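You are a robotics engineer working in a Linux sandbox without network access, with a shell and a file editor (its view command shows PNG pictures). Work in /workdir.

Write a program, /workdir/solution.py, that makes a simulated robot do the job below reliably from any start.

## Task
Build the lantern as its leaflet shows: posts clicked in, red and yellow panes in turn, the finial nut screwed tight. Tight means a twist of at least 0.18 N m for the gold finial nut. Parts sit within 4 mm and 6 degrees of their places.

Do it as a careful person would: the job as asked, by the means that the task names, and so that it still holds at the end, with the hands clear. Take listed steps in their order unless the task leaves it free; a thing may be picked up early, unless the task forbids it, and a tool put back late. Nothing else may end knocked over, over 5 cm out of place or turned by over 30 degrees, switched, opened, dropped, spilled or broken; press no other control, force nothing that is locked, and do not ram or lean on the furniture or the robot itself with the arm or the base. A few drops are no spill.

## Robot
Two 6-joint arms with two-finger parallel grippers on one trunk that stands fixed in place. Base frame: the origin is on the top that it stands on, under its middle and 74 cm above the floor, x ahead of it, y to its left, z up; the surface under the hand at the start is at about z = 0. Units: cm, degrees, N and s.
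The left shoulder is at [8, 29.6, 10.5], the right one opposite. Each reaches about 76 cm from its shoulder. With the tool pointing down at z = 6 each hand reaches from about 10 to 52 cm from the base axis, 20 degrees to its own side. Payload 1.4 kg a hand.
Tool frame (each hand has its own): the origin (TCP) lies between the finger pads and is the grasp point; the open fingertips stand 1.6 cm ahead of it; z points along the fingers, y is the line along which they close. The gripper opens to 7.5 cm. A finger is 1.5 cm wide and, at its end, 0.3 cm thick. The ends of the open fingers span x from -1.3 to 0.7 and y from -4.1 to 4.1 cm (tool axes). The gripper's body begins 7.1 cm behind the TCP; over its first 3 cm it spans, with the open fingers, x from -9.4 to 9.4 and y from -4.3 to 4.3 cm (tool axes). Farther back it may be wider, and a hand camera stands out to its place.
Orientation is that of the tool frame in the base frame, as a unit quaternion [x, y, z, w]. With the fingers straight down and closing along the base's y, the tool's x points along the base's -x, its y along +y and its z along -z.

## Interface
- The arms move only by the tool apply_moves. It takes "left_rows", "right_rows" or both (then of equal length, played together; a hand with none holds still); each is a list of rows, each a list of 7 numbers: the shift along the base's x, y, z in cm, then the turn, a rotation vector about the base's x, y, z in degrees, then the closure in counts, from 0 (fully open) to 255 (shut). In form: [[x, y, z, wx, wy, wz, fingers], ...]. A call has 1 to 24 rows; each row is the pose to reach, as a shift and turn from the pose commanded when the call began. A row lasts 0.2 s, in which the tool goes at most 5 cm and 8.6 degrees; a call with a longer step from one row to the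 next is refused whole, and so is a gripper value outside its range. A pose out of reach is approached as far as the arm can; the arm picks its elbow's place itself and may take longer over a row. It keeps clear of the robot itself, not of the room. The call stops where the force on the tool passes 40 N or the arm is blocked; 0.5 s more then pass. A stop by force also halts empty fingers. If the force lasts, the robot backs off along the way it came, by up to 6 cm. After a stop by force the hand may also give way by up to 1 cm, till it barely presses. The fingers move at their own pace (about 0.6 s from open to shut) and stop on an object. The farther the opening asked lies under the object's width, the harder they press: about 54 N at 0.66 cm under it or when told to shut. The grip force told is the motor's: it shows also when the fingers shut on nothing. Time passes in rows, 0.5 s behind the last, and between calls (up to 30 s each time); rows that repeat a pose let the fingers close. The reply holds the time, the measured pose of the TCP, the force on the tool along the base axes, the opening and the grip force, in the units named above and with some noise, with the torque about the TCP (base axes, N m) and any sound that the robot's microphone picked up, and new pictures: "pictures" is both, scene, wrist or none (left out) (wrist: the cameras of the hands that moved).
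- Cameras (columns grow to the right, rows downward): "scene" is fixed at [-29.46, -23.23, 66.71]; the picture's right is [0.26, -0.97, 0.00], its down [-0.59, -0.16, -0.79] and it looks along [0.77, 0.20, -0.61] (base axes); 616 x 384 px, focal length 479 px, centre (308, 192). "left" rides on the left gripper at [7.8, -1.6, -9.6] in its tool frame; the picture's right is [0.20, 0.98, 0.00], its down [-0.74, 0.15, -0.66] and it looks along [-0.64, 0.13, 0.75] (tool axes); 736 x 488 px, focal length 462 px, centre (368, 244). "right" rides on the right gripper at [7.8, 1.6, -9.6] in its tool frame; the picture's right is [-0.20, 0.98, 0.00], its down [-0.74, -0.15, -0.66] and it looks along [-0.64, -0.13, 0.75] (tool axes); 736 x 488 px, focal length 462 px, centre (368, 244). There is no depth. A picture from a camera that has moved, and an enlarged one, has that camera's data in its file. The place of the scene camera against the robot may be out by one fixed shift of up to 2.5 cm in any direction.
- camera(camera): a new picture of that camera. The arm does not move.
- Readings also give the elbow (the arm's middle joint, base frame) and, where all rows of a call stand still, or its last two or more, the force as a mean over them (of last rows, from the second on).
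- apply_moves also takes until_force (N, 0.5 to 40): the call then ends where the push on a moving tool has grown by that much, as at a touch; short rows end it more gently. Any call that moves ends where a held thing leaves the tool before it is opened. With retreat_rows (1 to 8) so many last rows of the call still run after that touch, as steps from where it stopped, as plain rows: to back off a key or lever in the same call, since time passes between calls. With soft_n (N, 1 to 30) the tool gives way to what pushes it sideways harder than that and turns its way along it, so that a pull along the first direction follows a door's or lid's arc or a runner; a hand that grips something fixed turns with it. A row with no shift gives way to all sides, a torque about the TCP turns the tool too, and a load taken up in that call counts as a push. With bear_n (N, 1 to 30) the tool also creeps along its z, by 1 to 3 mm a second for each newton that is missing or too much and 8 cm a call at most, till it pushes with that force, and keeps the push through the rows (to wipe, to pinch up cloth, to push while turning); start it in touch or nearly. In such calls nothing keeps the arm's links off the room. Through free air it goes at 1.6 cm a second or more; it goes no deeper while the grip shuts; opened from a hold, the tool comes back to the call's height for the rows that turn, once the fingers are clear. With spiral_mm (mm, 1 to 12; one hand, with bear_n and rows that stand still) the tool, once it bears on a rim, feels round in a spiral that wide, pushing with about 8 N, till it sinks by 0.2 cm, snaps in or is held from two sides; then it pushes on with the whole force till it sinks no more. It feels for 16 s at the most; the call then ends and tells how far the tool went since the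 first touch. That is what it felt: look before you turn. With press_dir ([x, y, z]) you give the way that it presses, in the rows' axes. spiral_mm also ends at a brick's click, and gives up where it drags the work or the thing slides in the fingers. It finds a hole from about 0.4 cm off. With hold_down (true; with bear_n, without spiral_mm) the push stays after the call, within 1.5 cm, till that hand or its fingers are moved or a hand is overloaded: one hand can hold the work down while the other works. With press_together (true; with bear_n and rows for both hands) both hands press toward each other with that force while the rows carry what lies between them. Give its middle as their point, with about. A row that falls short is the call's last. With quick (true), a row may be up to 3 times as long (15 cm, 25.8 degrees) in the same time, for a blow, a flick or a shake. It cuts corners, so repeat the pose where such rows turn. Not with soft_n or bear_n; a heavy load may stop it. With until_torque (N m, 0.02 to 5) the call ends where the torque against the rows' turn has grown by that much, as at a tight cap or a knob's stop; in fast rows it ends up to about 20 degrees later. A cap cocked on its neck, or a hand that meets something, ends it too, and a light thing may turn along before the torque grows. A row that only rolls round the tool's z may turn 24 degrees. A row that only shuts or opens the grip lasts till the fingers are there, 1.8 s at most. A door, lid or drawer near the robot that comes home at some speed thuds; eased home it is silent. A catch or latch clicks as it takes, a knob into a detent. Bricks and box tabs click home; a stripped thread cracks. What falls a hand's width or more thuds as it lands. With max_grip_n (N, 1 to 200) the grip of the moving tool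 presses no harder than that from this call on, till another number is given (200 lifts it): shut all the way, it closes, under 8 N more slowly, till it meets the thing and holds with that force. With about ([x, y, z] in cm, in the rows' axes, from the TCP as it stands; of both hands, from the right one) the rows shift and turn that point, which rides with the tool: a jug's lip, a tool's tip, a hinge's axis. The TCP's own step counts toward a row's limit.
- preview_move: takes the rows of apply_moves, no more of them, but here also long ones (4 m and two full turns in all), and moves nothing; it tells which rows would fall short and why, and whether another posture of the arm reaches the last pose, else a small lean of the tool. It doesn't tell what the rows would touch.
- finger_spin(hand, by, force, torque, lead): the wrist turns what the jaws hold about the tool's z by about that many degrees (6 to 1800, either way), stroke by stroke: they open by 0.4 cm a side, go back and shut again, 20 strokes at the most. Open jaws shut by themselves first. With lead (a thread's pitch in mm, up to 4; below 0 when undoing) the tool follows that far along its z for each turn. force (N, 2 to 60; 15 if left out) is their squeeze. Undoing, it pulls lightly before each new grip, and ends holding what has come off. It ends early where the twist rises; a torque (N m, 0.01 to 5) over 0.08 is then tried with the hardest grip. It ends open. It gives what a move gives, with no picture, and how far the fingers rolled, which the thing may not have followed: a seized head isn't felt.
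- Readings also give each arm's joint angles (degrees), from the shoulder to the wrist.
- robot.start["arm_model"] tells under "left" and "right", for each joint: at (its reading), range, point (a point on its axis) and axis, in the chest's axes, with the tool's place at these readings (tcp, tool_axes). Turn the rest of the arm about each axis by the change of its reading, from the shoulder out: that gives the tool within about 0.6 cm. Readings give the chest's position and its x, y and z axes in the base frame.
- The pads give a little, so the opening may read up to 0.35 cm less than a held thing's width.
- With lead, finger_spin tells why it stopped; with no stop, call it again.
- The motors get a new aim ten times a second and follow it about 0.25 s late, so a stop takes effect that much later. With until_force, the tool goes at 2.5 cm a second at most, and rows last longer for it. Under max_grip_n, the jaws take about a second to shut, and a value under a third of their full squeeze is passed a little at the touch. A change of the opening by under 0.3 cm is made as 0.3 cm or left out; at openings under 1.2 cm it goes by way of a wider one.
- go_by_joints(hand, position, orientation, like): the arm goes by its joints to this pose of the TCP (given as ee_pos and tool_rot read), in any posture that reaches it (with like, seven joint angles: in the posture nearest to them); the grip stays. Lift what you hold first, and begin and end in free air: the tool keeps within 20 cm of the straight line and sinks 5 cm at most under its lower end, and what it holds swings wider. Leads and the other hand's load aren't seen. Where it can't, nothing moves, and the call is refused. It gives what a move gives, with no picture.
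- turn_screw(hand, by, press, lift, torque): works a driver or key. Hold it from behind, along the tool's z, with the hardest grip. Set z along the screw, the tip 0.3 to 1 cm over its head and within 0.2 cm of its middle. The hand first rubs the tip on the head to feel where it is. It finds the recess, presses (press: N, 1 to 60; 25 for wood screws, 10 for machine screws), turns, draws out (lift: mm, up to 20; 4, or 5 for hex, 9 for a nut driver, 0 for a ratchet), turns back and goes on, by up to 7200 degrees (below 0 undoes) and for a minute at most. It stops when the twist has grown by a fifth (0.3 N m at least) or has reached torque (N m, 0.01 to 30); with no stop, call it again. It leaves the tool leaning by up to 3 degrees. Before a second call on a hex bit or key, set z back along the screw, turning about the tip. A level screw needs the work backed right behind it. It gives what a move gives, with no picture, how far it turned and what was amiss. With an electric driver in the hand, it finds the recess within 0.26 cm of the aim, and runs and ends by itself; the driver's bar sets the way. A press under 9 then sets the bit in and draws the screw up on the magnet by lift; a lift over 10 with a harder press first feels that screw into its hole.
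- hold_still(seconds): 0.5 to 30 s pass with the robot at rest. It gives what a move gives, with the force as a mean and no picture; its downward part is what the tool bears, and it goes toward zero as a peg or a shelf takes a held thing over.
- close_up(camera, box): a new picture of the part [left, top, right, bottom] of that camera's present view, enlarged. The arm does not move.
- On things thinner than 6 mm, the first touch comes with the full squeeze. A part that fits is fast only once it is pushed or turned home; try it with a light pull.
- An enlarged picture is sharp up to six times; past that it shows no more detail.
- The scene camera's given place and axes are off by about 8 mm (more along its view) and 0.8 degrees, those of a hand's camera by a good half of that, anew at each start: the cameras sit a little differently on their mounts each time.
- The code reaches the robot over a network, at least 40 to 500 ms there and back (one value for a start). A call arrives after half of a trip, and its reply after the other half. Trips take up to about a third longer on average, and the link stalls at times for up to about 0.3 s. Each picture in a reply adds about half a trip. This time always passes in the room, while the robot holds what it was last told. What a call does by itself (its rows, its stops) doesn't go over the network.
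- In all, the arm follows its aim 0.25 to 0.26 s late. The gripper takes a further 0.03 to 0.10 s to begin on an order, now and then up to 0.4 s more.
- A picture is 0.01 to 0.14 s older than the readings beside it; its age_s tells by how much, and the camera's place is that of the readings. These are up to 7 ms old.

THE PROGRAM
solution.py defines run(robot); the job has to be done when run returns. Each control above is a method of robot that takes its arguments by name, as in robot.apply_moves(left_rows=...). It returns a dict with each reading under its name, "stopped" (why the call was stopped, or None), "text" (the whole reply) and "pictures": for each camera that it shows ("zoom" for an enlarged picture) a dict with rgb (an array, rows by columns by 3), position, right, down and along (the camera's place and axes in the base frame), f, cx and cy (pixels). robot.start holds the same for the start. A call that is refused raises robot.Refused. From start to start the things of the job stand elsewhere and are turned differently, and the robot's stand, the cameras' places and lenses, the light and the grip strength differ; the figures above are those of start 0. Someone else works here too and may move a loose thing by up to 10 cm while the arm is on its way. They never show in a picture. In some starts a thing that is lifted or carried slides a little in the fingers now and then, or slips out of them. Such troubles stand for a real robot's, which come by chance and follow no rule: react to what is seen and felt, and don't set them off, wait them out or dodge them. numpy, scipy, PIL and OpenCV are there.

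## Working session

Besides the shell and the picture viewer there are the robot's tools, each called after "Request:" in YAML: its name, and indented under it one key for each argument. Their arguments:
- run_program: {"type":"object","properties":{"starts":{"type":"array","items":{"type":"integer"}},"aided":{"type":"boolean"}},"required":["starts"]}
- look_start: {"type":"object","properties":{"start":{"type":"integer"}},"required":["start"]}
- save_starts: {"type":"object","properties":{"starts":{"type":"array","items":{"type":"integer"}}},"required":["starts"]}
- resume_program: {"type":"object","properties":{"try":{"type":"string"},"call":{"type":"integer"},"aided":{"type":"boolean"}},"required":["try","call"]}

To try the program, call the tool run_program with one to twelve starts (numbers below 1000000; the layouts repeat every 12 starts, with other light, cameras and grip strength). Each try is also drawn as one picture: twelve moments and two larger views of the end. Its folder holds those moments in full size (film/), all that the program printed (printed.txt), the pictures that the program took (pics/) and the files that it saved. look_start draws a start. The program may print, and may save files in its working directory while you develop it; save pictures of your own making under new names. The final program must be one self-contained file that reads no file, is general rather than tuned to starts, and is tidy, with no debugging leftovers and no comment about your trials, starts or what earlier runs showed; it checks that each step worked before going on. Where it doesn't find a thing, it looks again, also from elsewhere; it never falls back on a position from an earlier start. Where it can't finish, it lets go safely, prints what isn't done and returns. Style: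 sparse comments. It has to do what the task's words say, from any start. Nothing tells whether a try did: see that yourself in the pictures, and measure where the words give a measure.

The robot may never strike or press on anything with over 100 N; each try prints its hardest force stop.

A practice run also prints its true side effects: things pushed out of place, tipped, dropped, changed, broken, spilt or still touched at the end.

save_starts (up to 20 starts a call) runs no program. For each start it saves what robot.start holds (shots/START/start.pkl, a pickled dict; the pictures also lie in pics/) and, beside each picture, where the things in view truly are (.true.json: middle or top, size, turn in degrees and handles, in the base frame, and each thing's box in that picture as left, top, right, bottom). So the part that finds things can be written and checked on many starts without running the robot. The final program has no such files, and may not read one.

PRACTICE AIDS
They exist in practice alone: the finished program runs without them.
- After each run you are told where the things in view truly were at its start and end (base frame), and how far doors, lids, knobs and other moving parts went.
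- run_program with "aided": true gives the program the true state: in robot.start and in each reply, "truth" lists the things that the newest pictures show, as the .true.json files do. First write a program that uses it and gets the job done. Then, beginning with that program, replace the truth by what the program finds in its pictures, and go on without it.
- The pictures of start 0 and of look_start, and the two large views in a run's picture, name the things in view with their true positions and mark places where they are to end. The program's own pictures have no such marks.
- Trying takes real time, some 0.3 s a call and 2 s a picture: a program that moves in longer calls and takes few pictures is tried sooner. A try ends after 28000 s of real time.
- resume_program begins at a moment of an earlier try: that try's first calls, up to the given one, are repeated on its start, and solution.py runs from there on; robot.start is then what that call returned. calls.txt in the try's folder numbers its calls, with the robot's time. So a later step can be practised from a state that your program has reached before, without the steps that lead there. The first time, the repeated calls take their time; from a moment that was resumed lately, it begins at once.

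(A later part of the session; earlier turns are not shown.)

```bash
cd /workdir && cat src/d_arm.py
```

```text
# ------------------------------------------------------------ keeping clear

# Upright bodies of each thing: half sizes in x and y, bottom, top, corner radius.
BULK = {
    "base": [(9.2, 9.2, 0, 2.4, 9.2), (0.4, 0.4, 0, 14.3, 0.4)],
    "roof": [(9.2, 9.2, 0, 1.5, 9.2), (5.5, 5.5, 0, 2.1, 5.5), (3, 3, 0, 2.9, 3), (1.8, 1.8, 0, 3.7, 1.8)],
    "post": [(0.68, 0.68, 0, 9, 0.68)], "red": [(2.55, 0.2, 0, 9.1, 0)], "yellow": [(2.55, 0.2, 0, 9.1, 0)],
    "ring": [(2.07, 2.07, 0, 4.4, 2.07)], "nut": [(1.4, 1.4, 0, 3.7, 1.4)],
    "post rack": [(6, 9.5, 0, 2, 0)], "pane rack": [(8, 9.5, 0, 2, 0)], "pole": [(7, 7, 0, 150, 7)]}
PANE_BALLS = [(x, 0, z, 0.35) for x in np.linspace(-2.25, 2.25, 6) for z in np.linspace(0.35, 8.7, 8)]
CARGO = {kind: np.array(balls, float) for kind, balls in {
    "post": [(0, 0, z, 0.7) for z in np.linspace(0.7, 8.3, 9)], "red": PANE_BALLS, "yellow": PANE_BALLS,
    "ring": [(*p, 1) for p in lathe([(1, 1.2), (3.4, 1.2)], 6)], "nut": [(0, 0, 1, 1.5), (0, 0, 2.5, 1.2)],
    "roof": [(*p, 0.8) for p in np.r_[lathe([(0.7, 8.4)], 30), lathe([(0.7, 5.5), (0.7, 2.5)], 12)]]}.items()}
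FINGER_BALLS = np.array([
    (x, t / 2, z, max(t / 2, 0.25)) for z, back, front, t, n in [
        (1.35, -0.6, 0.3, 0.35, 3), (0.8, -1.1, 0.45, 0.45, 3), (0.2, -1.7, 0.45, 0.55, 4), (-0.5, -2.4, 0.35, 0.7, 4),
        (-1.3, -3.1, 0.2, 0.9, 4), (-2.2, -4, 0, 1.2, 4), (-3.2, -5, -0.2, 1.5, 4), (-4.3, -6.3, -0.4, 1.9, 4),
        (-5.6, -8.8, -0.6, 2.2, 5)] for x in np.linspace(back, front, n)])
HAND_BALLS = np.array([(x, y, -7.9, 1.7) for x in (-8, -5.6, -3.2, -0.8) for y in (-5, -2.6, 0, 2.6, 5)]
                      + [(-4.4, 0, z, 3.5) for z in (-11, -14, -17, -20)] + [(x, 0, -12, 1.5) for x in (1, 3.5, 6)])
LEVER = np.array([45, 42, 35, 22, 18, 12])


def gap_to(thing, P):
    """Distance of points from a thing's bodies."""
    X = np.abs(apply(inv(thing.world()), P.reshape(-1, 3)) + (0, 0, 100)) - (0, 0, 100)
    best = np.full(len(X), 99.)
    for hx, hy, z0, z1, r in BULK[thing.kind]:
        a, b = X[:, 0] - hx + r, X[:, 1] - hy + r
        side = np.hypot(np.maximum(a, 0), np.maximum(b, 0)) + np.minimum(np.maximum(a, b), 0) - r
        end = np.maximum(z0 - X[:, 2], X[:, 2] - z1)
        best = np.minimum(best, np.hypot(np.maximum(side, 0), np.maximum(end, 0)) + np.minimum(np.maximum(side, end), 0))
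    return best.reshape(P.shape[:-1])


def fence_round(points):
    return ConvexHull(np.asarray(points)[:, :2]).equations


class Room:
    """What is known to stand about, and the fences within which nothing else does."""

    def __init__(self, robot):
        self.things, self.pole = [], Node("pole", pose((-4, 0, 0)))
        self.arms = [Arm(robot, name, self) for name in HANDS]
        self.left, self.right = self.arms
        self.home = []
        for arm in self.arms:
            P, r = arm.balls(arm.q[None])
            self.home.append(np.concatenate([P[0] + r[:, None] * d for d in lathe([(0, 1)], 8)]))
        self.home = np.concatenate(self.home)
        self.kit = np.zeros((0, 3))
        self.widen([])

    def widen(self, things):
        """Takes the ground under these things into the fences."""
        for thing in things:
            hx, hy, _, _, r = BULK[thing.kind][0]
            rim = lathe([(0, r + 2.5)], 12) if r else rounded(2 * hx + 5, 2 * hy + 5, 2.5, 0, 1)
            self.kit = np.r_[self.kit, apply(thing.world(), rim)]
        low = self.home[self.home[:, 2] < 20]
        self.low_fence = fence_round(np.r_[self.kit, low[low[:, 0] > 25], block(20, 52, 0, 1, (2, 0))])
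        self.high_fence = fence_round(np.r_[self.kit, self.home, block(30, 68, 0, 1)])
        self.floor = 0 if len(self.kit) else 16

    def of(self, *kinds):
        return [t for t in self.things if t.kind in kinds]

    def other(self, arm):
        return self.right if arm is self.left else self.left

    def in_sight(self):
        return self.things + [n for arm in self.arms for n in (arm.hand, arm.camera, *arm.fingers)]


# -------------------------------------------------------------------- arms

class Arm:
    """One arm. Its readings differ from the truth: `hand` is the best estimate of the true tool pose."""

    def __init__(self, robot, name, room):
        self.robot, self.name, self.room = robot, name, room
        self.root = np.add(robot.start["arm_model"][name]["point"][0], robot.start["chest position"])
        self.root[2] = robot.start["chest position"][2]
        self.hand = Node("palm", np.eye(4))
        self.fingers = [Node("finger", np.eye(4), self.hand) for _ in range(2)]
        self.zero, self.tool, self.error = np.zeros(6), np.eye(4), np.eye(4)
        self.held, self.closure, self.lens = None, 0, np.array([robot.start["pictures"][name][k] for k in ("cx", "cy", "f")])
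        self.read(robot.start)
        self.command = self.reading.copy()
        self.mount = inv(self.reading) @ camera_pose(robot.start["pictures"][name])
        self.camera = Node("lens", self.mount, self.hand)
        self.random = np.random.default_rng(1)

    def read(self, reply):
        get = lambda key: np.array(reply[f"{self.name}_{key}"], float)
        self.reading = pose(get("ee_pos"), Rotation.from_quat(get("tool_rot")).as_matrix())
        self.width, self.force, self.torque = float(get("width")), get("contact_force"), get("ft_torque")
        self.put(inverse(self.root, self.reading)[0])
        for finger, s in zip(self.fingers, (1, -1)):
            finger.T = pose((0, s * self.width / 2, 0), np.diag([1., s, 1]))

    def put(self, q):
        self.q, self.hand.T = q, self.true(q)[0]

    def true(self, q):
        T, joints = forward(self.root, q + self.zero)
        return T @ self.tool @ self.error, joints

    def trust(self):
        """Keeps what a fit found about the hand's pose."""
        self.error = self.error @ inv(self.true(self.q)[0]) @ self.hand.T

    def solve(self, T):
        return inverse(self.root, T @ inv(self.tool @ self.error), self.zero)

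    def to_read(self, T):
        """What the readings will show when the tool is truly at T."""
        return forward(self.root, self.solve(T)[0])[0]

    def balls(self, q, width=None, cargo=True):
        """Balls that fill the arm and what it carries; the arm's own big ones come first."""
        T, joints = self.true(q)
        width = self.width if width is None else width
        F = FINGER_BALLS + (0, width / 2, 0, 0)
        local = [[(*self.mount[:3, 3] - 1.2 * self.mount[:3, 2], 2.6)], HAND_BALLS, F, F * (1, -1, 1, 1)]
        if cargo and self.held:
            local.append(np.c_[apply(self.held.T, CARGO[self.held.kind][:, :3]), CARGO[self.held.kind][:, 3]])
        local = np.concatenate(local)
        shoulder, elbow, pitch, wrist = joints
        limbs = [a + s * (b - a) for a, b, ss in ((shoulder, elbow, (0.5, 0.75, 1)), (elbow, pitch, (0.2, 0.4, 0.6, 0.8, 1)),
                                                  (pitch, wrist, (0.5, 1))) for s in ss]
        P = np.concatenate([np.stack(limbs, -2), apply(T, local[:, :3])], -2)
        return P, np.r_[np.full(len(limbs), 4.), local[:, 3]]

    def clearance(self, q, width=None, cargo=True, skip=(), alone=False):
        """For each posture the room around the arm in cm, less a share that grows away from the fingertips."""
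        P, r = self.balls(q, width, cargo)
        room, big = self.room, r > 1.45
        grown = r + 0.8 * big
        gap = P[..., 2] - room.floor + 0.5 * ~big
        for thing in [*room.things, room.pole]:
            if thing not in skip and self.hand not in thing.chain():
                gap = np.minimum(gap, gap_to(thing, P))
        low, high = (-(P[..., :2] @ f[:, :2].T + f[:, 2]).max(-1) for f in (room.low_fence, room.high_fence))
        fence = np.minimum(high, np.maximum(low, P[..., 2] - 21)) + 2
        fence[:, :3] = 99
        gap = (np.minimum(gap, fence) - grown).min(-1)
        if not alone:
            other = room.other(self)
            Q, s = other.balls(other.q[None])
            mine, theirs = (np.flatnonzero((k > 1.75) | (np.arange(len(k)) % 4 == 0)) for k in (r, s))
            between = norm(P[:, mine, None] - Q[0, theirs], axis=-1) - r[mine, None] - s[theirs]
            gap = np.minimum(gap, between.min((1, 2)) - 2.5)
        return gap

    def route(self, goal):
        """Postures from here to the goal, clear of everything and high where they can be."""
        ends = np.array([self.q, goal])
        tight = np.minimum(self.clearance(ends) - 0.25, 1.5)

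        def free(a, b):
            q = a + np.linspace(0, 1, int(norm((b - a) * LEVER) / 1.3) + 2)[:, None] * (b - a)
            need = np.minimum(1.5, (tight + 0.12 * norm((q[:, None] - ends) * LEVER, axis=2)).min(1))
            return all((self.clearance(q[k::3]) > need[k::3]).all() for k in range(min(3, len(q))))

        if norm((goal - self.q) * LEVER) < 12 and free(*ends):
            return ends
        for scatter in (0.25, 0.45, 0.7):
            s = np.clip(self.random.uniform(-0.3, 1.3, (400, 1)), 0, 1)
            q = self.q + s * (goal - self.q) + self.random.normal(0, scatter, (400, 6)) * self.random.uniform(0.3, 1, (400, 1))
            q = q[((q > LOW + 0.1) & (q < HIGH - 0.1)).all(1) & (np.abs(q[:, 4]) < 1.3) & (q[:, 2] > 0.6)]
            q = np.r_[ends, q[self.clearance(q) > 2]]
            P, r = self.balls(q)
            low = np.clip(16.5 - (P[..., 2] - r).min(1), 0, 12) / 3
            cost = (norm((q[:, None] - q) * LEVER, axis=2) + 3) * (1 + np.maximum(low[:, None], low))
            checked = set()
            for _ in range(60):
                before = dijkstra(cost, indices=1, return_predecessors=True)[1]
                if before[0] < 0:
                    break
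                path = [0]
                while path[-1] != 1:
                    path.append(before[path[-1]])
                for a, b in zip(path, path[1:]):
                    if (a, b) not in checked and not free(q[a], q[b]):
                        cost[a, b] = cost[b, a] = 0
                        break
                    checked.add((a, b))
                else:
                    return q[path]
        raise Trouble(f"no clear way for the {self.name} arm")

    def play(self, poses, **options):
        """Runs the commanded poses as rows; tells whether all of them ran."""
        for i in range(0, len(poses), 24):
            part = poses[i:i + 24]
            rows = [[*(T[:3, 3] - self.command[:3, 3]).tolist(), *deg(logm(T[:3, :3] @ self.command[:3, :3].T)).tolist(),
                     self.closure] for T in part]
            self.reply = self.robot.apply_moves(**{self.name + "_rows": rows}, **options)
            for arm in self.room.arms:
                arm.read(self.reply)
            cut = bool(self.reply["stopped"]) or "out of reach" in self.reply["text"]
            cm, degrees = apart(self.reading, part[-1])
            lost = cut or cm > 2.5 or degrees > 8 or "now the measured" in self.reply["text"]
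            self.command = self.reading.copy() if lost else part[-1].copy()
            if cut:
                return False
        return True

    def travel(self, T):
        """Through free air to the true pose T."""
        if apart(self.hand.T, T)[0] > 12:
            self.error = np.eye(4)
        goal, room = self.solve(T)
        if room < 0:
            raise Trouble(f"out of the {self.name} arm's reach")
        path, poses = self.route(goal), []
        path[0] = inverse(self.root, self.command)[0]
        for a, b in zip(path, path[1:]):
            fine = forward(self.root, a + np.linspace(0, 1, 41)[:, None] * (b - a))[0]
            steps = np.array([apart(A, B) for A, B in zip(fine, fine[1:])]).max(0) * 40
            n = int(max(steps / (3.6, 7.5))) + 1
            poses += list(forward(self.root, a + np.arange(1, n + 1)[:, None] / n * (b - a))[0])
        if not self.play(poses):
            raise Trouble(f"the {self.name} arm was stopped on its way")

    def slide(self, T, step=1.5, **options):
        """Straight to the true pose T."""
        goal = self.to_read(T)
        cm, degrees = apart(self.command, goal)
        return self.play(line(self.command, goal, int(max(cm / step, degrees / 6)) + 1), **options)

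    def nudge(self, d, step=1.5, **options):
        """Shifts the commanded pose."""
        return self.play(line(self.command, shifted(self.command, d), int(norm(d) / step) + 1), **options)

    def settle(self, T, within=0.08, tries=3):
        """To the true pose T, making up for the joints' give."""
        for _ in range(tries):
            goal = self.to_read(T)
            miss, twist = goal[:3, 3] - self.reading[:3, 3], logm(goal[:3, :3] @ self.reading[:3, :3].T)
            if norm(miss) < within and deg(norm(twist)) < 1:
                break
            aim = pose(self.command[:3, 3] + miss, expm(twist) @ self.command[:3, :3])
            self.play(line(self.command, aim, int(max(norm(miss), deg(norm(twist)) / 4)) + 1))

    def jaws(self, width, **options):
        self.closure = int(round(255 * np.clip(1 - width / 7.5, 0, 1)))
        self.play([self.command], **options)

    def look(self, around=None):
        """A picture from the hand's camera, enlarged round some points if they are given."""
        if around is not None:
            C = apply(inv(self.camera.world()), around)
            uv = self.lens[:2] + self.lens[2] * C[:, :2] / np.maximum(C[:, 2:], 1)
            size = 2 * self.lens[:2]
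            half = size / 2 * np.clip(((np.ptp(uv, axis=0) + 30) / size).max(), 0.2, 1)
            middle = np.clip((uv.min(0) + uv.max(0)) / 2, half, size - half)
            if half[0] < 0.4 * size[0]:
                box = np.r_[np.ceil(middle - half), np.floor(middle + half)].astype(int).tolist()
                return View(self.robot.close_up(camera=self.name, box=box)["pictures"]["zoom"], self.camera)
        return View(self.robot.camera(camera=self.name)["pictures"][self.name], self.camera)

    def viewpoints(self, point, distances=(24, 34), pixel=(368, 140), n=1500):
        """Reachable, clear poses from which the point shows near this pixel."""
        rnd = self.random
        R = (pointing(heading(point - self.root) + rnd.uniform(-100, 100, n), rnd.uniform(-25, 50, n))
             @ turn(0, rnd.normal(0, 0.25, n)))
        uv = (np.array(pixel) + rnd.uniform(-1, 1, (n, 2)) * (90, 20) - self.lens[:2]) / self.lens[2]
        sight = apply(self.camera.T, unit(np.c_[uv, np.ones(n)]) * rnd.uniform(*distances, (n, 1)))
        T = pose(point - np.einsum("nij,nj->ni", R, sight), R)
        q, room = self.solve(T)
        ok = (room > 6) & (np.abs(q[:, 4]) < 1.2)
        T, q = T[ok], q[ok]
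        ok = self.clearance(q) > 2 if len(q) else []
        return T[ok], q[ok]
```

```bash
cd /workdir && cat src/f_job.py w/aid.py w/x2.py w/x.sh w/lib.py w/t2.py
```

```text
# ----------------------------------------------------------------- handling

# Ways to hold each part: pinches (height on the part, offset across it, depth along the fingers, merit),
# its width there, the opening for the approach, the grip in N, and how many turns about its axis look alike.
Hold = namedtuple("Hold", "pinches width opening grip turns")
PANE = Hold([(8.1, x, 0.4, -abs(x) / 2) for x in (-1.2, -0.6, 0, 0.6, 1.2)], 0.39, 2.4, 40, 2)
HOLD = {"post": Hold([(7.9, 0, 0.1, 0)], 1.35, 3.4, 200, 36), "red": PANE, "yellow": PANE,
        "ring": Hold([(3.2, 0, 0.7, 0), (3.7, 0, 0.9, -1)], 4, 6.4, 20, 36),
        "roof": Hold([(3.3, 0, 0.9, 0)], 3.7, 6, 200, 6), "nut": Hold([(0.85, 0, 0.9, 0)], 2.7, 4.8, 40, 36)}
FLAT = np.diag(1 / np.r_[0.2, 0.2, 0.03, rad([0.1, 0.1, 0.6])] ** 2)
Plan = namedtuple("Plan", "score arm grasp pick place")


def grasps(kind):
    """Tool poses in the part's frame, and their merits."""
    hold, leans = HOLD[kind], np.arange(-65, 66, 5)
    found = [(pose((x, 0, z), pointing(a, lean)) @ pose((0, 0, -depth)), merit - abs(lean - 10) / 15)
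             for z, x, depth, merit in hold.pinches for lean in leans for a in ((0, 15, 30, 45) if kind == "roof" else (0,))]
    return np.array([g for g, _ in found]), np.array([m for _, m in found])


def alike(kind):
    n = HOLD[kind].turns
    return pose(R=rz(np.arange(n) * 360 / n))


def backed(T, cm):
    return T @ pose((0, 0, -cm))


class Seat:
    """Where a part belongs on a holder, and its way in: shifts from there, the last one just clear of the hole."""

    def __init__(self, kind, holder, T, way):
        self.kind, self.node, self.way, self.part = kind, Node(None, T, holder), np.array(way, float), None

    def shifts(self):
        return self.way @ self.node.parent.world()[:3, :3].T


class Job:
    def __init__(self, robot):
        self.robot, self.room = robot, Room(robot)

    def family(self, thing):
        return [t for t in self.room.things if thing in t.chain()]

    def fit_mounts(self):
        for arm in self.room.arms:
            view = View(self.robot.start["pictures"][arm.name], arm.camera)
            fit = Fit([(view, arm.fingers)], {arm.camera: (arm.mount, spread(0.45, 0.45))}, [arm.hand, *arm.fingers])
            fit.rough(1.4).refine((0.6, 0.4, 0.2, 0.1))
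            print("mount", arm.name, np.round(fit.support(), 2))

    def calibrate(self):
        """Finds the joints' zero errors from several sightings of the base."""
        room, base, seen = self.room, self.base, []
        for arm in room.arms:
            T, q = arm.viewpoints(base.place + (0, 0, 3), (22, 32), (368, 120), 4000)
            P, r = arm.balls(q)
            high = (P[..., 2] - r).min(1) > 15.5
            T, q, been = T[high], q[high], [arm.q]
            for _ in range(4):
                i = np.argmax(norm(q[:, None] - np.array(been), axis=2).min(1))
                been.append(q[i])
                arm.travel(T[i])
                fit = Fit([(arm.look(), self.family(base))], {arm.hand: (arm.hand.T.copy(), spread(1, 3))}, room.in_sight())
                share, length = fit.rough(4).refine((1.2, 0.8, 0.5, 0.25, 0.15)).support()
                if share > 0.7 and length > 150:
                    seen.append((arm, arm.q, inv(base.T) @ arm.hand.T))
            self.park(arm)

        def misses(x):
            T, out = pose((x[0], x[1], 0), rz(x[2])), [x[3:] / np.tile(np.repeat([rad(1.5), 0.1, rad(0.4)], (6, 3, 3)), 2)]
            for arm, q, relative in seen:
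                y = x[3:].reshape(2, 12)[room.arms.index(arm)]
                model = forward(arm.root, q + y[:6])[0] @ pose(y[6:9], expm(y[9:]))
                out.append(twist_of(inv(model) @ T @ relative) / np.repeat([0.1, rad(0.2)], 3))
            return np.concatenate(out)

        found = least_squares(misses, np.r_[base.place[:2], heading(base.T[:3, 0]), np.zeros(24)], x_scale="jac")
        print("calib", len(seen), np.round(np.sqrt(np.mean(found.fun[24:] ** 2)), 2), (found.x[:2] - base.place[:2]).round(2), deg(found.x[3:].reshape(2, 12)[:, :6]).round(1))
        base.T = pose((*found.x[:2], 0), rz(found.x[2]))
        for arm, y in zip(room.arms, found.x[3:].reshape(2, 12)):
            arm.zero, arm.tool, arm.error = y[:6], pose(y[6:9], expm(y[9:])), np.eye(4)
            arm.put(arm.q)

    def park(self, arm):
        arm.travel(pose((27, 0.93 * arm.root[1], 27), pointing(0, 32)))

    def fix(self, arms, anchor, part=None, around=None):
        """Looks with these hands and refines their poses, the anchor's and that of a part in a hand."""
        targets = self.family(anchor) + ([part] if part else [])
        free = {arm.hand: (arm.hand.T.copy(), spread(0.2, 0.4)) for arm in arms}
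        free[anchor] = (anchor.T.copy(), FLAT)
        if part:
            A = np.kron(np.eye(2), part.T[:3, :3])
            free[part] = (part.T.copy(), A.T @ spread([0.15, 0.03, 0.15], [0.5, 1.5, 0.5]) @ A)
        fit = Fit([(arm.look(around), targets) for arm in arms], free, self.room.in_sight()).refine()
        for arm in arms:
            arm.trust()
        self.last = fit
        return fit

    def ease(self, arm, kind, T, shifts, G, skip):
        """For tool poses T that hold the part by G, how easy it is to come, hold and leave; -inf where it can't."""
        hold = HOLD[kind]
        stages = [(T, hold.opening, 0), (backed(T, 2.5), hold.opening, 0.3), (backed(T, 5), hold.opening, 0.5)]
        stages += [(shifted(T, d), hold.width, 0) for d in shifts]
        solved = [arm.solve(S) for S, _, _ in stages]
        room = np.min([r for _, r in solved], 0)
        ok = np.nonzero((room > 3) & (np.abs(solved[0][0][..., 4]) < 1.25))
        gap = np.full(len(ok[0]), 1.2)
        for (q, _), (_, width, more) in zip(solved, stages):
            live = gap > 0
            if live.any():
                gap[live] = np.minimum(gap[live], arm.clearance(q[ok][live], width, False, skip, alone=True) - more)
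        score = np.full(room.shape, -np.inf)
        score[ok] = np.where(gap > 0.1, 3 * gap + np.minimum(room[ok], 12) / 4 - np.abs(solved[0][0][ok][:, 4]), -np.inf)
        return score

    def plan(self, part, seat):
        """The best arm and grasp to take the part from where it is to the seat."""
        (G, merit), S, best = grasps(part.kind), alike(part.kind), None
        for arm in self.room.arms:
            pick, place = (node.world() @ S[None] @ G[:, None] for node in (part, seat.node))
            a = self.ease(arm, part.kind, pick, [(0, 0, 1.5), (0, 0, 3)], G, [part])
            i = np.flatnonzero(a.max(1) > -np.inf)
            if len(i):
                b = self.ease(arm, part.kind, place[i], seat.shifts(), G[i], [part])
                score = merit[i] + a[i].max(1) + b.max(1)
                k = np.argmax(score)
                if score[k] > (best.score if best else -np.inf):
                    best = Plan(score[k], arm, G[i[k]], pick[i[k], np.argmax(a[i[k]])], place[i[k], np.argmax(b[k])])
        return best

    def watch(self, arm, points, poses):
        """Sets the other hand where its camera sees the points while this one works at the poses."""
        other, here = self.room.other(arm), arm.q
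        T, q = other.viewpoints(points.mean(0), (22, 36), (368, 120), 2500)
        T, q = np.r_[other.hand.T[None], T], np.r_[other.q[None], q]
        gap = np.full(len(q), 9.)
        for posture in arm.solve(np.array(poses))[0]:
            arm.put(posture)
            gap = np.minimum(gap, other.clearance(q))
        B, r = arm.balls(arm.q[None], cargo=False)
        own = unit(points.mean(0) - arm.camera.place)
        arm.put(here)
        camera = T @ other.camera.T
        C = apply(inv(camera), points)
        uv = other.lens[:2] + other.lens[2] * C[..., :2] / np.maximum(C[..., 2:], 1)
        shown = (uv > 30).all(2) & (uv[..., 0] < 700) & (uv[..., 1] < 160 + np.abs(uv[..., 0] - 380))
        sight = points + unit(camera[:, None, :3, 3] - points)[:, None] * np.arange(1, 22, 1.)[:, None, None]
        shown &= (norm(sight[..., None, :] - B[0], axis=-1) > r + 0.2).all((1, 3))
        for thing in self.room.things:
            if arm.hand not in thing.chain():
                shown &= (gap_to(thing, sight) > 0.05).all(1)
        way = unit(points.mean(0) - camera[:, :3, 3])
        P, s = other.balls(q)
        score = (6 * shown.mean(1) + 2 * norm(np.cross(way, own), axis=1) - norm(C.mean(1), axis=1) / 15 - 3 * np.abs(way[:, 2] + 0.6)
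                 + np.minimum(gap, 4) / 2 + np.minimum((P[..., 2] - s).min(1), 16) / 5)
        score[0] += 0.8
        score[gap < 1.5] = -np.inf
        i = np.argmax(score)
        print("watch", i, len(q), shown[i].mean().round(2), gap[i].round(1), score[i].round(1), way[i].round(2))
        if score[i] == -np.inf:
            self.park(other)
        elif i:
            other.travel(T[i])

    def take(self, part, plan):
        arm, hold = plan.arm, HOLD[part.kind]
        anchor, grasp = part.chain()[-1], inv(part.world()) @ plan.pick
        arm.jaws(hold.opening)
        arm.travel(backed(plan.pick, 5))
        fit = self.fix([arm], anchor)
        report(self, fit, "pre " + part.kind)
        arm.slide(backed(part.world() @ grasp, 1.5))
        arm.settle(part.world() @ grasp, 0.12, 2)
        report(self, self.fix([arm], anchor), "at " + part.kind)
        arm.settle(part.world() @ grasp, 0.12, 2)
        arm.jaws(0, max_grip_n=hold.grip)
        show(arm, "closed")
        part.attach(arm.hand)
        middle = apply(part.T, (0, 0, hold.pinches[0][0]))
        part.T[1, 3] -= middle[1]
        arm.held = part
        arm.nudge((0, 0, 3), 0.7)
        show(arm, "lifted")

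# ---- development aids (never in the final file)
import pickle,time,traceback
from PIL import Image
LOG=[]
class Tap:
    def __init__(s,r): s.r=r;s.start=r.start;s.Refused=r.Refused;s.truth=r.start.get('truth');s.last=r.start;s.tag='';s.n=0
    def __getattr__(s,k):
        f=getattr(s.r,k)
        def g(**kw):
            o=f(**kw);s.n+=1
            if 'time' in o: s.last=o
            if o.get('pictures'):
                s.truth=o.get('truth')
                LOG.append(dict(tag=s.tag,n=s.n,pictures={c:dict(p) for c,p in o['pictures'].items()},cam=kw.get('camera'),truth=o.get('truth'),last={a:b for a,b in s.last.items() if a not in('pictures','truth')}))
            return o
        return g
def dump(robot): pickle.dump([dict(robot.start)]+LOG,open('log.pkl','wb'))
KINDS={'lantern base':'base','lantern roof':'roof','lantern post':'post','red lantern pane':'red','yellow lantern pane':'yellow','ring light':'ring','gold finial nut':'nut'}
def true_pose(t):
    k=KINDS[t['name']];c=np.array(t['centre'],float)
    if k=='nut' or t['tilt']>30: 
        R=rz(t["yaw"])@ry(t["tilt"]);return pose(c-R[:,2]*t['size'][2]/2,R)
    return pose([c[0],c[1],t['foot_top_z'][0]],rz(t['yaw']))
def truth_nodes(things): return [Node(KINDS[t['name']],true_pose(t)) for t in things or [] if t['name'] in KINDS]
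def show(a,tag=''):
    r=a.reply;print(f"[{a.robot.n}] {tag}",a.name,'pos',a.reading[:3,3].round(2),'lag',((a.reading-a.command)[:3,3]*10).round(1),'F',a.force,r.get(a.name+'_mean force',''),'tq',a.torque,'w',a.width,[l for l in r['text'].split('\n') if not l.startswith(('left_','right_','chest','time')) and 'allow a turn' not in l])
def rough_racks(room):
    for kinds,rack,pitch in ((('post',),'post rack',(7,7)),(('red','yellow'),'pane rack',(8.6,7.5))):
        P=room.of(*kinds);R=P[0].T[:3,:3];X=np.array([p.place for p in P])@R
        c=(X.min(0)+X.max(0))/2;c[2]=0;room.things.append(Node(rack,pose(R@c,R)))
def draw(fit,view):
    im=(255*(np.clip(view.rgb,0,255)/255)**.8).astype(np.uint8)
    for o,goal,value,reach,noise in getattr(fit,'jobs',[]):
        if o.view is not view: continue
        uv=view.project(o.points())[0];miss=goal-(uv*o.normal).sum(1)[:,None]
        hit=((np.abs(miss)<2.5*noise[:,None])&(value>.25)).any(1)
        for u,h in zip(uv,hit): cv2.circle(im,tuple(np.round(u*8).astype(int)),7,(0,255,0) if h else (0,0,255),-1,cv2.LINE_AA,3)
    return im
def report(job,fit,tag):
    n=job.robot.n;s=[]
    for k,(view,tg) in enumerate(fit.looks):
        s.append('/'.join('%.2f:%d'%fit.support([t],view) for t in tg if t in fit.free)+' all %.2f:%d'%fit.support(None,view))
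        Image.fromarray(draw(fit,view)).save(f'f{n:03d}_{k}_{tag.replace(" ","_")}.jpg',quality=88)
    mv=' '.join(f"{nd.kind}{(twist_of(inv(T0)@nd.T)*[10,10,10,57,57,57]).round(1).tolist()}" for nd,(T0,_) in fit.free.items())
    print(f'[{n}] {tag}:',' | '.join(s),mv)
def true_of(job,node):
    L=[t for t in job.robot.truth or [] if KINDS.get(t['name'])==node.kind]
    if not L: return None
    c=apply(node.world(),[0,0,L[0]['size'][2]/2]);t=min(L,key=lambda t:norm(c-t['centre']));return (np.round(c,2).tolist(),t['centre'],t['yaw'],t['tilt'],t['foot_top_z'])
def truth_setup(job):
    room=job.room;room.things=truth_nodes(job.robot.truth);rough_racks(room);room.widen(room.things)
    for p in room.of('post'): p.attach(room.of('post rack')[0])
    for p in room.of('red','yellow'): p.attach(room.of('pane rack')[0])
    job.base=room.of('base')[0]
def truth_update(job):
    for t in truth_nodes(job.robot.truth):
        for n in job.room.of(t.kind):
            if t.kind in('base','roof','ring','nut') and n.parent is None and norm(n.place-t.place)>1.5: print('MOVED',t.kind);n.T=t.T
def hover(job,arm,part,seat,place):
    rel=inv(seat.node.world())@place@part.T
    rel=pose((0,0,0),rz(heading(rel[:3,0]) if HOLD[part.kind].turns>6 else round(heading(rel[:3,0])/(360/HOLD[part.kind].turns))*360/HOLD[part.kind].turns))
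    goal=lambda d=(0,0,0): shifted(seat.node.world()@rel@inv(part.T),d)
    arm.travel(goal(seat.shifts()[0]));arms=[arm,job.room.other(arm)]
    job.robot.camera(camera='scene');truth_update(job)
    report(job,job.fix(arms,job.base,part),'over '+part.kind)
    for d in seat.shifts()[1:]: arm.slide(goal(d),.8)
    for k in range(3):
        arm.settle(goal(seat.shifts()[-1]))
        report(job,job.fix(arms,job.base,part),'hover '+part.kind)
        miss=(goal(seat.shifts()[-1])@part.T)[:3,3]-part.place;print('  miss',miss.round(2),'tilt',angle(part.axis,UP).round(1),true_of(job,part))
        if norm(miss[:2])<.1: break
    return goal,arms
def release(job,arm,part,seat):
    arm.jaws(HOLD[part.kind].opening);show(arm,'open');arm.held=None;part.attach(job.base);arm.slide(backed(arm.hand.T,5));seat.part=part
    arms=job.room.arms
    free={a.hand:(a.hand.T.copy(),spread(.2,.4)) for a in arms};free[job.base]=(job.base.T.copy(),FLAT);free[part]=(part.T.copy(),spread(.3,3))
    fit=Fit([(a.look(),job.family(job.base)) for a in arms],free,job.room.in_sight()).refine();report(job,fit,'done '+part.kind)
    print('  seated',(part.place-seat.node.place).round(2),angle(part.axis,UP).round(1),true_of(job,part),true_of(job,job.base))
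def run(robot):
    robot=Tap(robot);job=Job(robot);room=job.room
    try:
        truth_setup(job);job.fit_mounts()
        for a in room.arms: a.jaws(0);job.park(a)
        job.calibrate()
        ring=room.of('ring')[0];seat=Seat('ring',job.base,pose((0,0,DECK)),[(0,0,13.5),(0,0,12.3)])
        plan=job.plan(ring,seat);print(plan.score,plan.arm.name,angle(plan.grasp[:3,2],-UP));arm=plan.arm
        job.watch(arm,job.base.place+np.array([[0,0,14.3],[0,0,17],[0,0,8],[0,0,2.6]]),[plan.pick,shifted(plan.place,(0,0,12)),plan.place])
        job.take(ring,plan);goal,arms=hover(job,arm,ring,seat,plan.place)
        for z in (11.3,10,7,3.5,0.3):
            arm.slide(goal((0,0,z)),.5);show(arm,f'down {z} at {ring.place[2]-DECK:.2f}')
        release(job,arm,ring,seat)
        seats=[Seat('post',job.base,pose(R=rz(a))@pose((CIRCLE,0,DECK-1.2)),[(0,0,3.5),(0,0,1.7)]) for a in range(0,360,60)]
        seats.sort(key=lambda s:s.node.place[1])
        for k,seat in enumerate(seats[:3]):
            plans=[(job.plan(p,seat),p) for p in room.of('post') if job.base not in p.chain()]
            plan,post=max([x for x in plans if x[0]],key=lambda x:x[0].score);print(plan.score,plan.arm.name,angle(plan.grasp[:3,2],-UP));arm=plan.arm
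            job.watch(arm,seat.node.place+np.array([[0,0,1.4],[0,0,3],[0,0,6]]),[plan.pick,shifted(plan.place,(0,0,4)),plan.place])
            job.take(post,plan);goal,arms=hover(job,arm,post,seat,plan.place)
            if k==0:
                for z in (1,.6,.2,-.2,-.6,-1,-1.5,-2,-2.5):
                    arm.slide(goal((0,0,z)),.3);show(arm,f'down {z} at {(post.place-seat.node.place).round(2)}')
                    if arm.force[2]>45: break
                arm.slide(goal((0,0,0)),.5)
            else:
                arm.slide(goal((0,0,.2)),.3);show(arm,f'down at {(post.place-seat.node.place).round(2)}')
                arm.play([arm.command]*10,bear_n=15*k,press_dir=[0,0,-1]);show(arm,f'bear at {(post.place-seat.node.place).round(2)}')
            release(job,arm,post,seat)
    except Exception: traceback.print_exc()
#!/bin/bash
# build an experiment: src + aids + given files
cd /workdir; cat src/*.py w/aid.py "$@" > solution.py; python3 -m py_compile solution.py
import glob
exec(''.join(open(f).read() for f in sorted(glob.glob('/workdir/src/*.py'))))
exec(open('/workdir/w/dev.py').read());exec(open('/workdir/w/aid.py').read())
np.set_printoptions(suppress=True,precision=2,linewidth=180)
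class Fake:
    class Refused(Exception): pass
    def __init__(s,start): s.start=start
exec(open('w/lib.py').read())
for s in (4,0,7):
    d=pickle.load(open(f'shots/{s}/start.pkl','rb'));r=Fake(d);r.truth=json.load(open(f'shots/{s}/pics/000_scene.true.json'))['things'];job=Job(r);truth_setup(job);room=job.room
    ring=room.of('ring')[0];seat=Seat('ring',job.base,pose((0,0,DECK)),[(0,0,13.5),(0,0,12.3)])
    t=time.time();p=job.plan(ring,seat);print(time.time()-t,p and (p.score,p.arm.name,angle(p.grasp[:3,2],-UP),p.grasp[:3,2],deg(p.arm.solve(p.place)[0])))
    for a in range(0,360,60):
        seat=Seat('post',job.base,pose(R=rz(a))@pose((CIRCLE,0,DECK-1.2)),[(0,0,3.5),(0,0,1.7)])
        t=time.time();p=job.plan(room.of('post')[0],seat);print(round(time.time()-t,2),p and (p.score.round(1),p.arm.name,angle(p.grasp[:3,2],-UP).round(),deg(p.arm.solve(p.place)[0])))
```

Request:
run_program:
  starts: [7]
  aided: true

```text
start 7: the program ran to its end; ended at 207 s after 162 calls; force stops 3, the hardest at 52 N; side effects: none; picture: runs/010_start7/film.png
truly, at the start (base frame, cm): lantern base middle [32.0, -11.0, 7.2], turned -90.0 degrees; red lantern pane middle [36.1, -26.1, 5.1], turned -102.0 degrees; yellow lantern pane middle [34.3, -34.5, 5.1], turned -102.0 degrees; red lantern pane middle [41.7, -36.1, 5.1], turned -102.0 degrees; yellow lantern pane middle [43.5, -27.7, 5.1], turned -102.0 degrees; red lantern pane middle [50.8, -29.3, 5.1], turned -102.0 degrees; yellow lantern pane middle [49.0, -37.7, 5.1], turned -102.0 degrees; ring light middle [16.7, -4.5, 2.2], turned 152.0 degrees; lantern roof middle [50.7, -10.6, 1.9], turned -90.0 degrees; lantern post middle [29.2, 22.1, 5.3], turned -108.0 degrees; lantern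 post middle [27.0, 15.5, 5.3], turned -108.0 degrees; lantern post middle [35.8, 19.9, 5.3], turned -108.0 degrees; lantern post middle [33.6, 13.3, 5.3], turned -108.0 degrees; lantern post middle [42.5, 17.7, 5.3], turned -108.0 degrees; lantern post middle [40.2, 11.1, 5.3], turned -108.0 degrees; gold finial nut middle [54.6, 17.9, 1.3], turned -147.0 degrees
truly, at the end (base frame, cm): lantern base middle [32.0, -11.0, 7.2], turned -90.0 degrees; red lantern pane middle [36.1, -26.1, 5.1], turned -102.0 degrees; red lantern pane middle [50.8, -29.3, 5.1], turned -102.0 degrees; yellow lantern pane middle [49.0, -37.7, 5.1], turned -102.0 degrees; ring light middle [32.1, -11.0, 4.8], turned 10.0 degrees; lantern roof middle [50.7, -10.6, 1.9], turned -90.0 degrees; lantern post middle [29.2, 22.1, 5.3], turned -108.0 degrees; lantern post middle [32.1, -18.2, 5.9], turned -150.0 degrees; lantern post middle [35.8, 19.9, 5.3], turned -108.0 degrees; lantern post middle [38.3, -14.6, 5.9], turned -107.0 degrees; lantern post middle [24.1, -25.5, 0.7], turned 60.0 degrees; lantern post middle [40.2, 11.1, 5.3], turned -108.0 degrees; gold finial nut middle [54.6, 17.9, 1.3], turned -147.0 degrees; pane holder middle [42.6, -31.9, 1.0], turned -102.0 degrees; fork carton middle [31.0, 34.4, 2.8], turned -90.0 degrees; short gold divider middle [31.0, 38.4, 1.8], turned 0.0 degrees
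 0.0, 0.0]
[136] closed right pos [33.77 14.02  9.97] lag [-2.3 -0.4 -5.7] F [0.7 0.8 0.7] [-0.36, -0.15, 0.22] tq [-0.03 -0.01 -0.03] w 1.24 ['stops so far: 3, the hardest at 52 N']
[137] lifted right pos [33.88 13.97 13.09] lag [-1.2 -0.9 -4.5] F [-3.8 -6.3 -3. ]  tq [ 0.05 -0.05 -0.02] w 1.24 ['stops so far: 3, the hardest at 52 N']
[141] over post: 0.96:174/0.72:81 all 0.90:293 | 0.00:0/0.00:0 all 0.00:0 palm[-0.7, 0.5, -0.8, -0.4, 0.3, -0.1] palm[0.0, 0.0, 0.0, 0.0, 0.0, 0.0] base[0.5, 0.3, -0.0, 0.0, 0.0, -0.8] post[-0.6, -0.4, -0.0, 0.2, 1.5, 0.0]
[147] hover post: 0.88:195/0.74:73 all 0.84:339 | 0.00:0/0.00:0 all 0.00:0 palm[-0.2, 0.0, -0.0, 0.2, 0.1, 0.0] palm[0.0, 0.0, 0.0, 0.0, 0.0, 0.0] base[0.1, -0.0, -0.0, -0.0, 0.0, 0.2] post[-0.3, -0.1, 0.3, -0.0, 0.9, 0.0]
  miss [-0.17  0.03 -0.1 ] tilt 1.0 ([38.29, -14.46, 7.57], [38.6, -14.4, 7.4], -109.0, 1, [2.9, 12.0])
[152] hover post: 0.86:198/0.74:72 all 0.83:346 | 0.00:0/0.00:0 all 0.00:0 palm[0.1, -0.5, -0.5, -0.0, -0.1, 0.1] palm[0.0, 0.0, 0.0, 0.0, 0.0, 0.0] base[-0.5, -0.3, -0.0, 0.0, -0.0, 0.2] post[0.2, -0.1, 0.0, 0.1, 0.4, 0.0]
  miss [-0.07  0.17  0.01] tilt 0.3 ([38.21, -14.49, 7.46], [38.6, -14.5, 7.3], -108.0, 2, [2.8, 11.9])
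[156] hover post: 0.94:195/0.71:78 all 0.89:338 | 0.00:0/0.00:0 all 0.00:0 palm[0.2, -0.3, -0.4, -0.2, -0.1, -0.3] palm[0.0, 0.0, 0.0, 0.0, 0.0, 0.0] base[-0.4, -0.1, -0.0, -0.0, -0.0, -0.7] post[0.3, -0.1, 0.1, -0.0, 0.0, -0.0]
  miss [-0.02 -0.03 -0.08] tilt 0.1 ([38.11, -14.32, 7.56], [38.5, -14.3, 7.4], -108.0, 2, [2.9, 11.9])
[157] down at [-0.14  0.01  0.18] right pos [ 38.75 -13.69   9.6 ] lag [-1.1  0.3 -0.2] F [-0.8 -1.7 13.9]  tq [0.11 0.03 0.01] w 1.24 ['heard: snap', 'stops so far: 3, the hardest at 52 N']
[158] bear at [-0.46 -0.19 -0.57] right pos [ 38.48 -13.87   8.84] lag [-3.8 -1.5 -7.8] F [-7.4 -6.2 28.9] [-5.49, -5.78, 28.1] tq [-0.04  0.24  0.04] w 1.24 ['stops so far: 3, the hardest at 52 N']
[159] open right pos [ 38.68 -13.89   9.7 ] lag [-1.8 -1.7  0.8] F [ 0.8 -0.4 -0.8] [-0.33, -0.4, 0.08] tq [ 0.02 -0.03 -0.02] w 3.46 ['stops so far: 3, the hardest at 52 N']
[162] done post: 0.00:0/0.00:0 all 0.00:0 | 0.87:212/0.92:55 all 0.87:349 palm[0.0, 0.0, 0.0, 0.0, 0.0, 0.0] palm[-0.3, 1.0, 0.4, 0.4, 0.1, 0.2] base[0.9, 0.6, 0.0, -0.0, 0.0, 0.7] post[1.1, -0.7, 0.6, 0.1, 0.8, -0.4]
  seated [-0.18 -0.21  0.32] 1.5 ([37.94, -14.64, 6.09], [38.3, -14.6, 5.9], -107.0, 0, [1.4, 10.4]) ([31.79, -11.02, 7.15], [32.0, -11.0, 7.2], -90.0, 0, [0.0, 14.3])
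```

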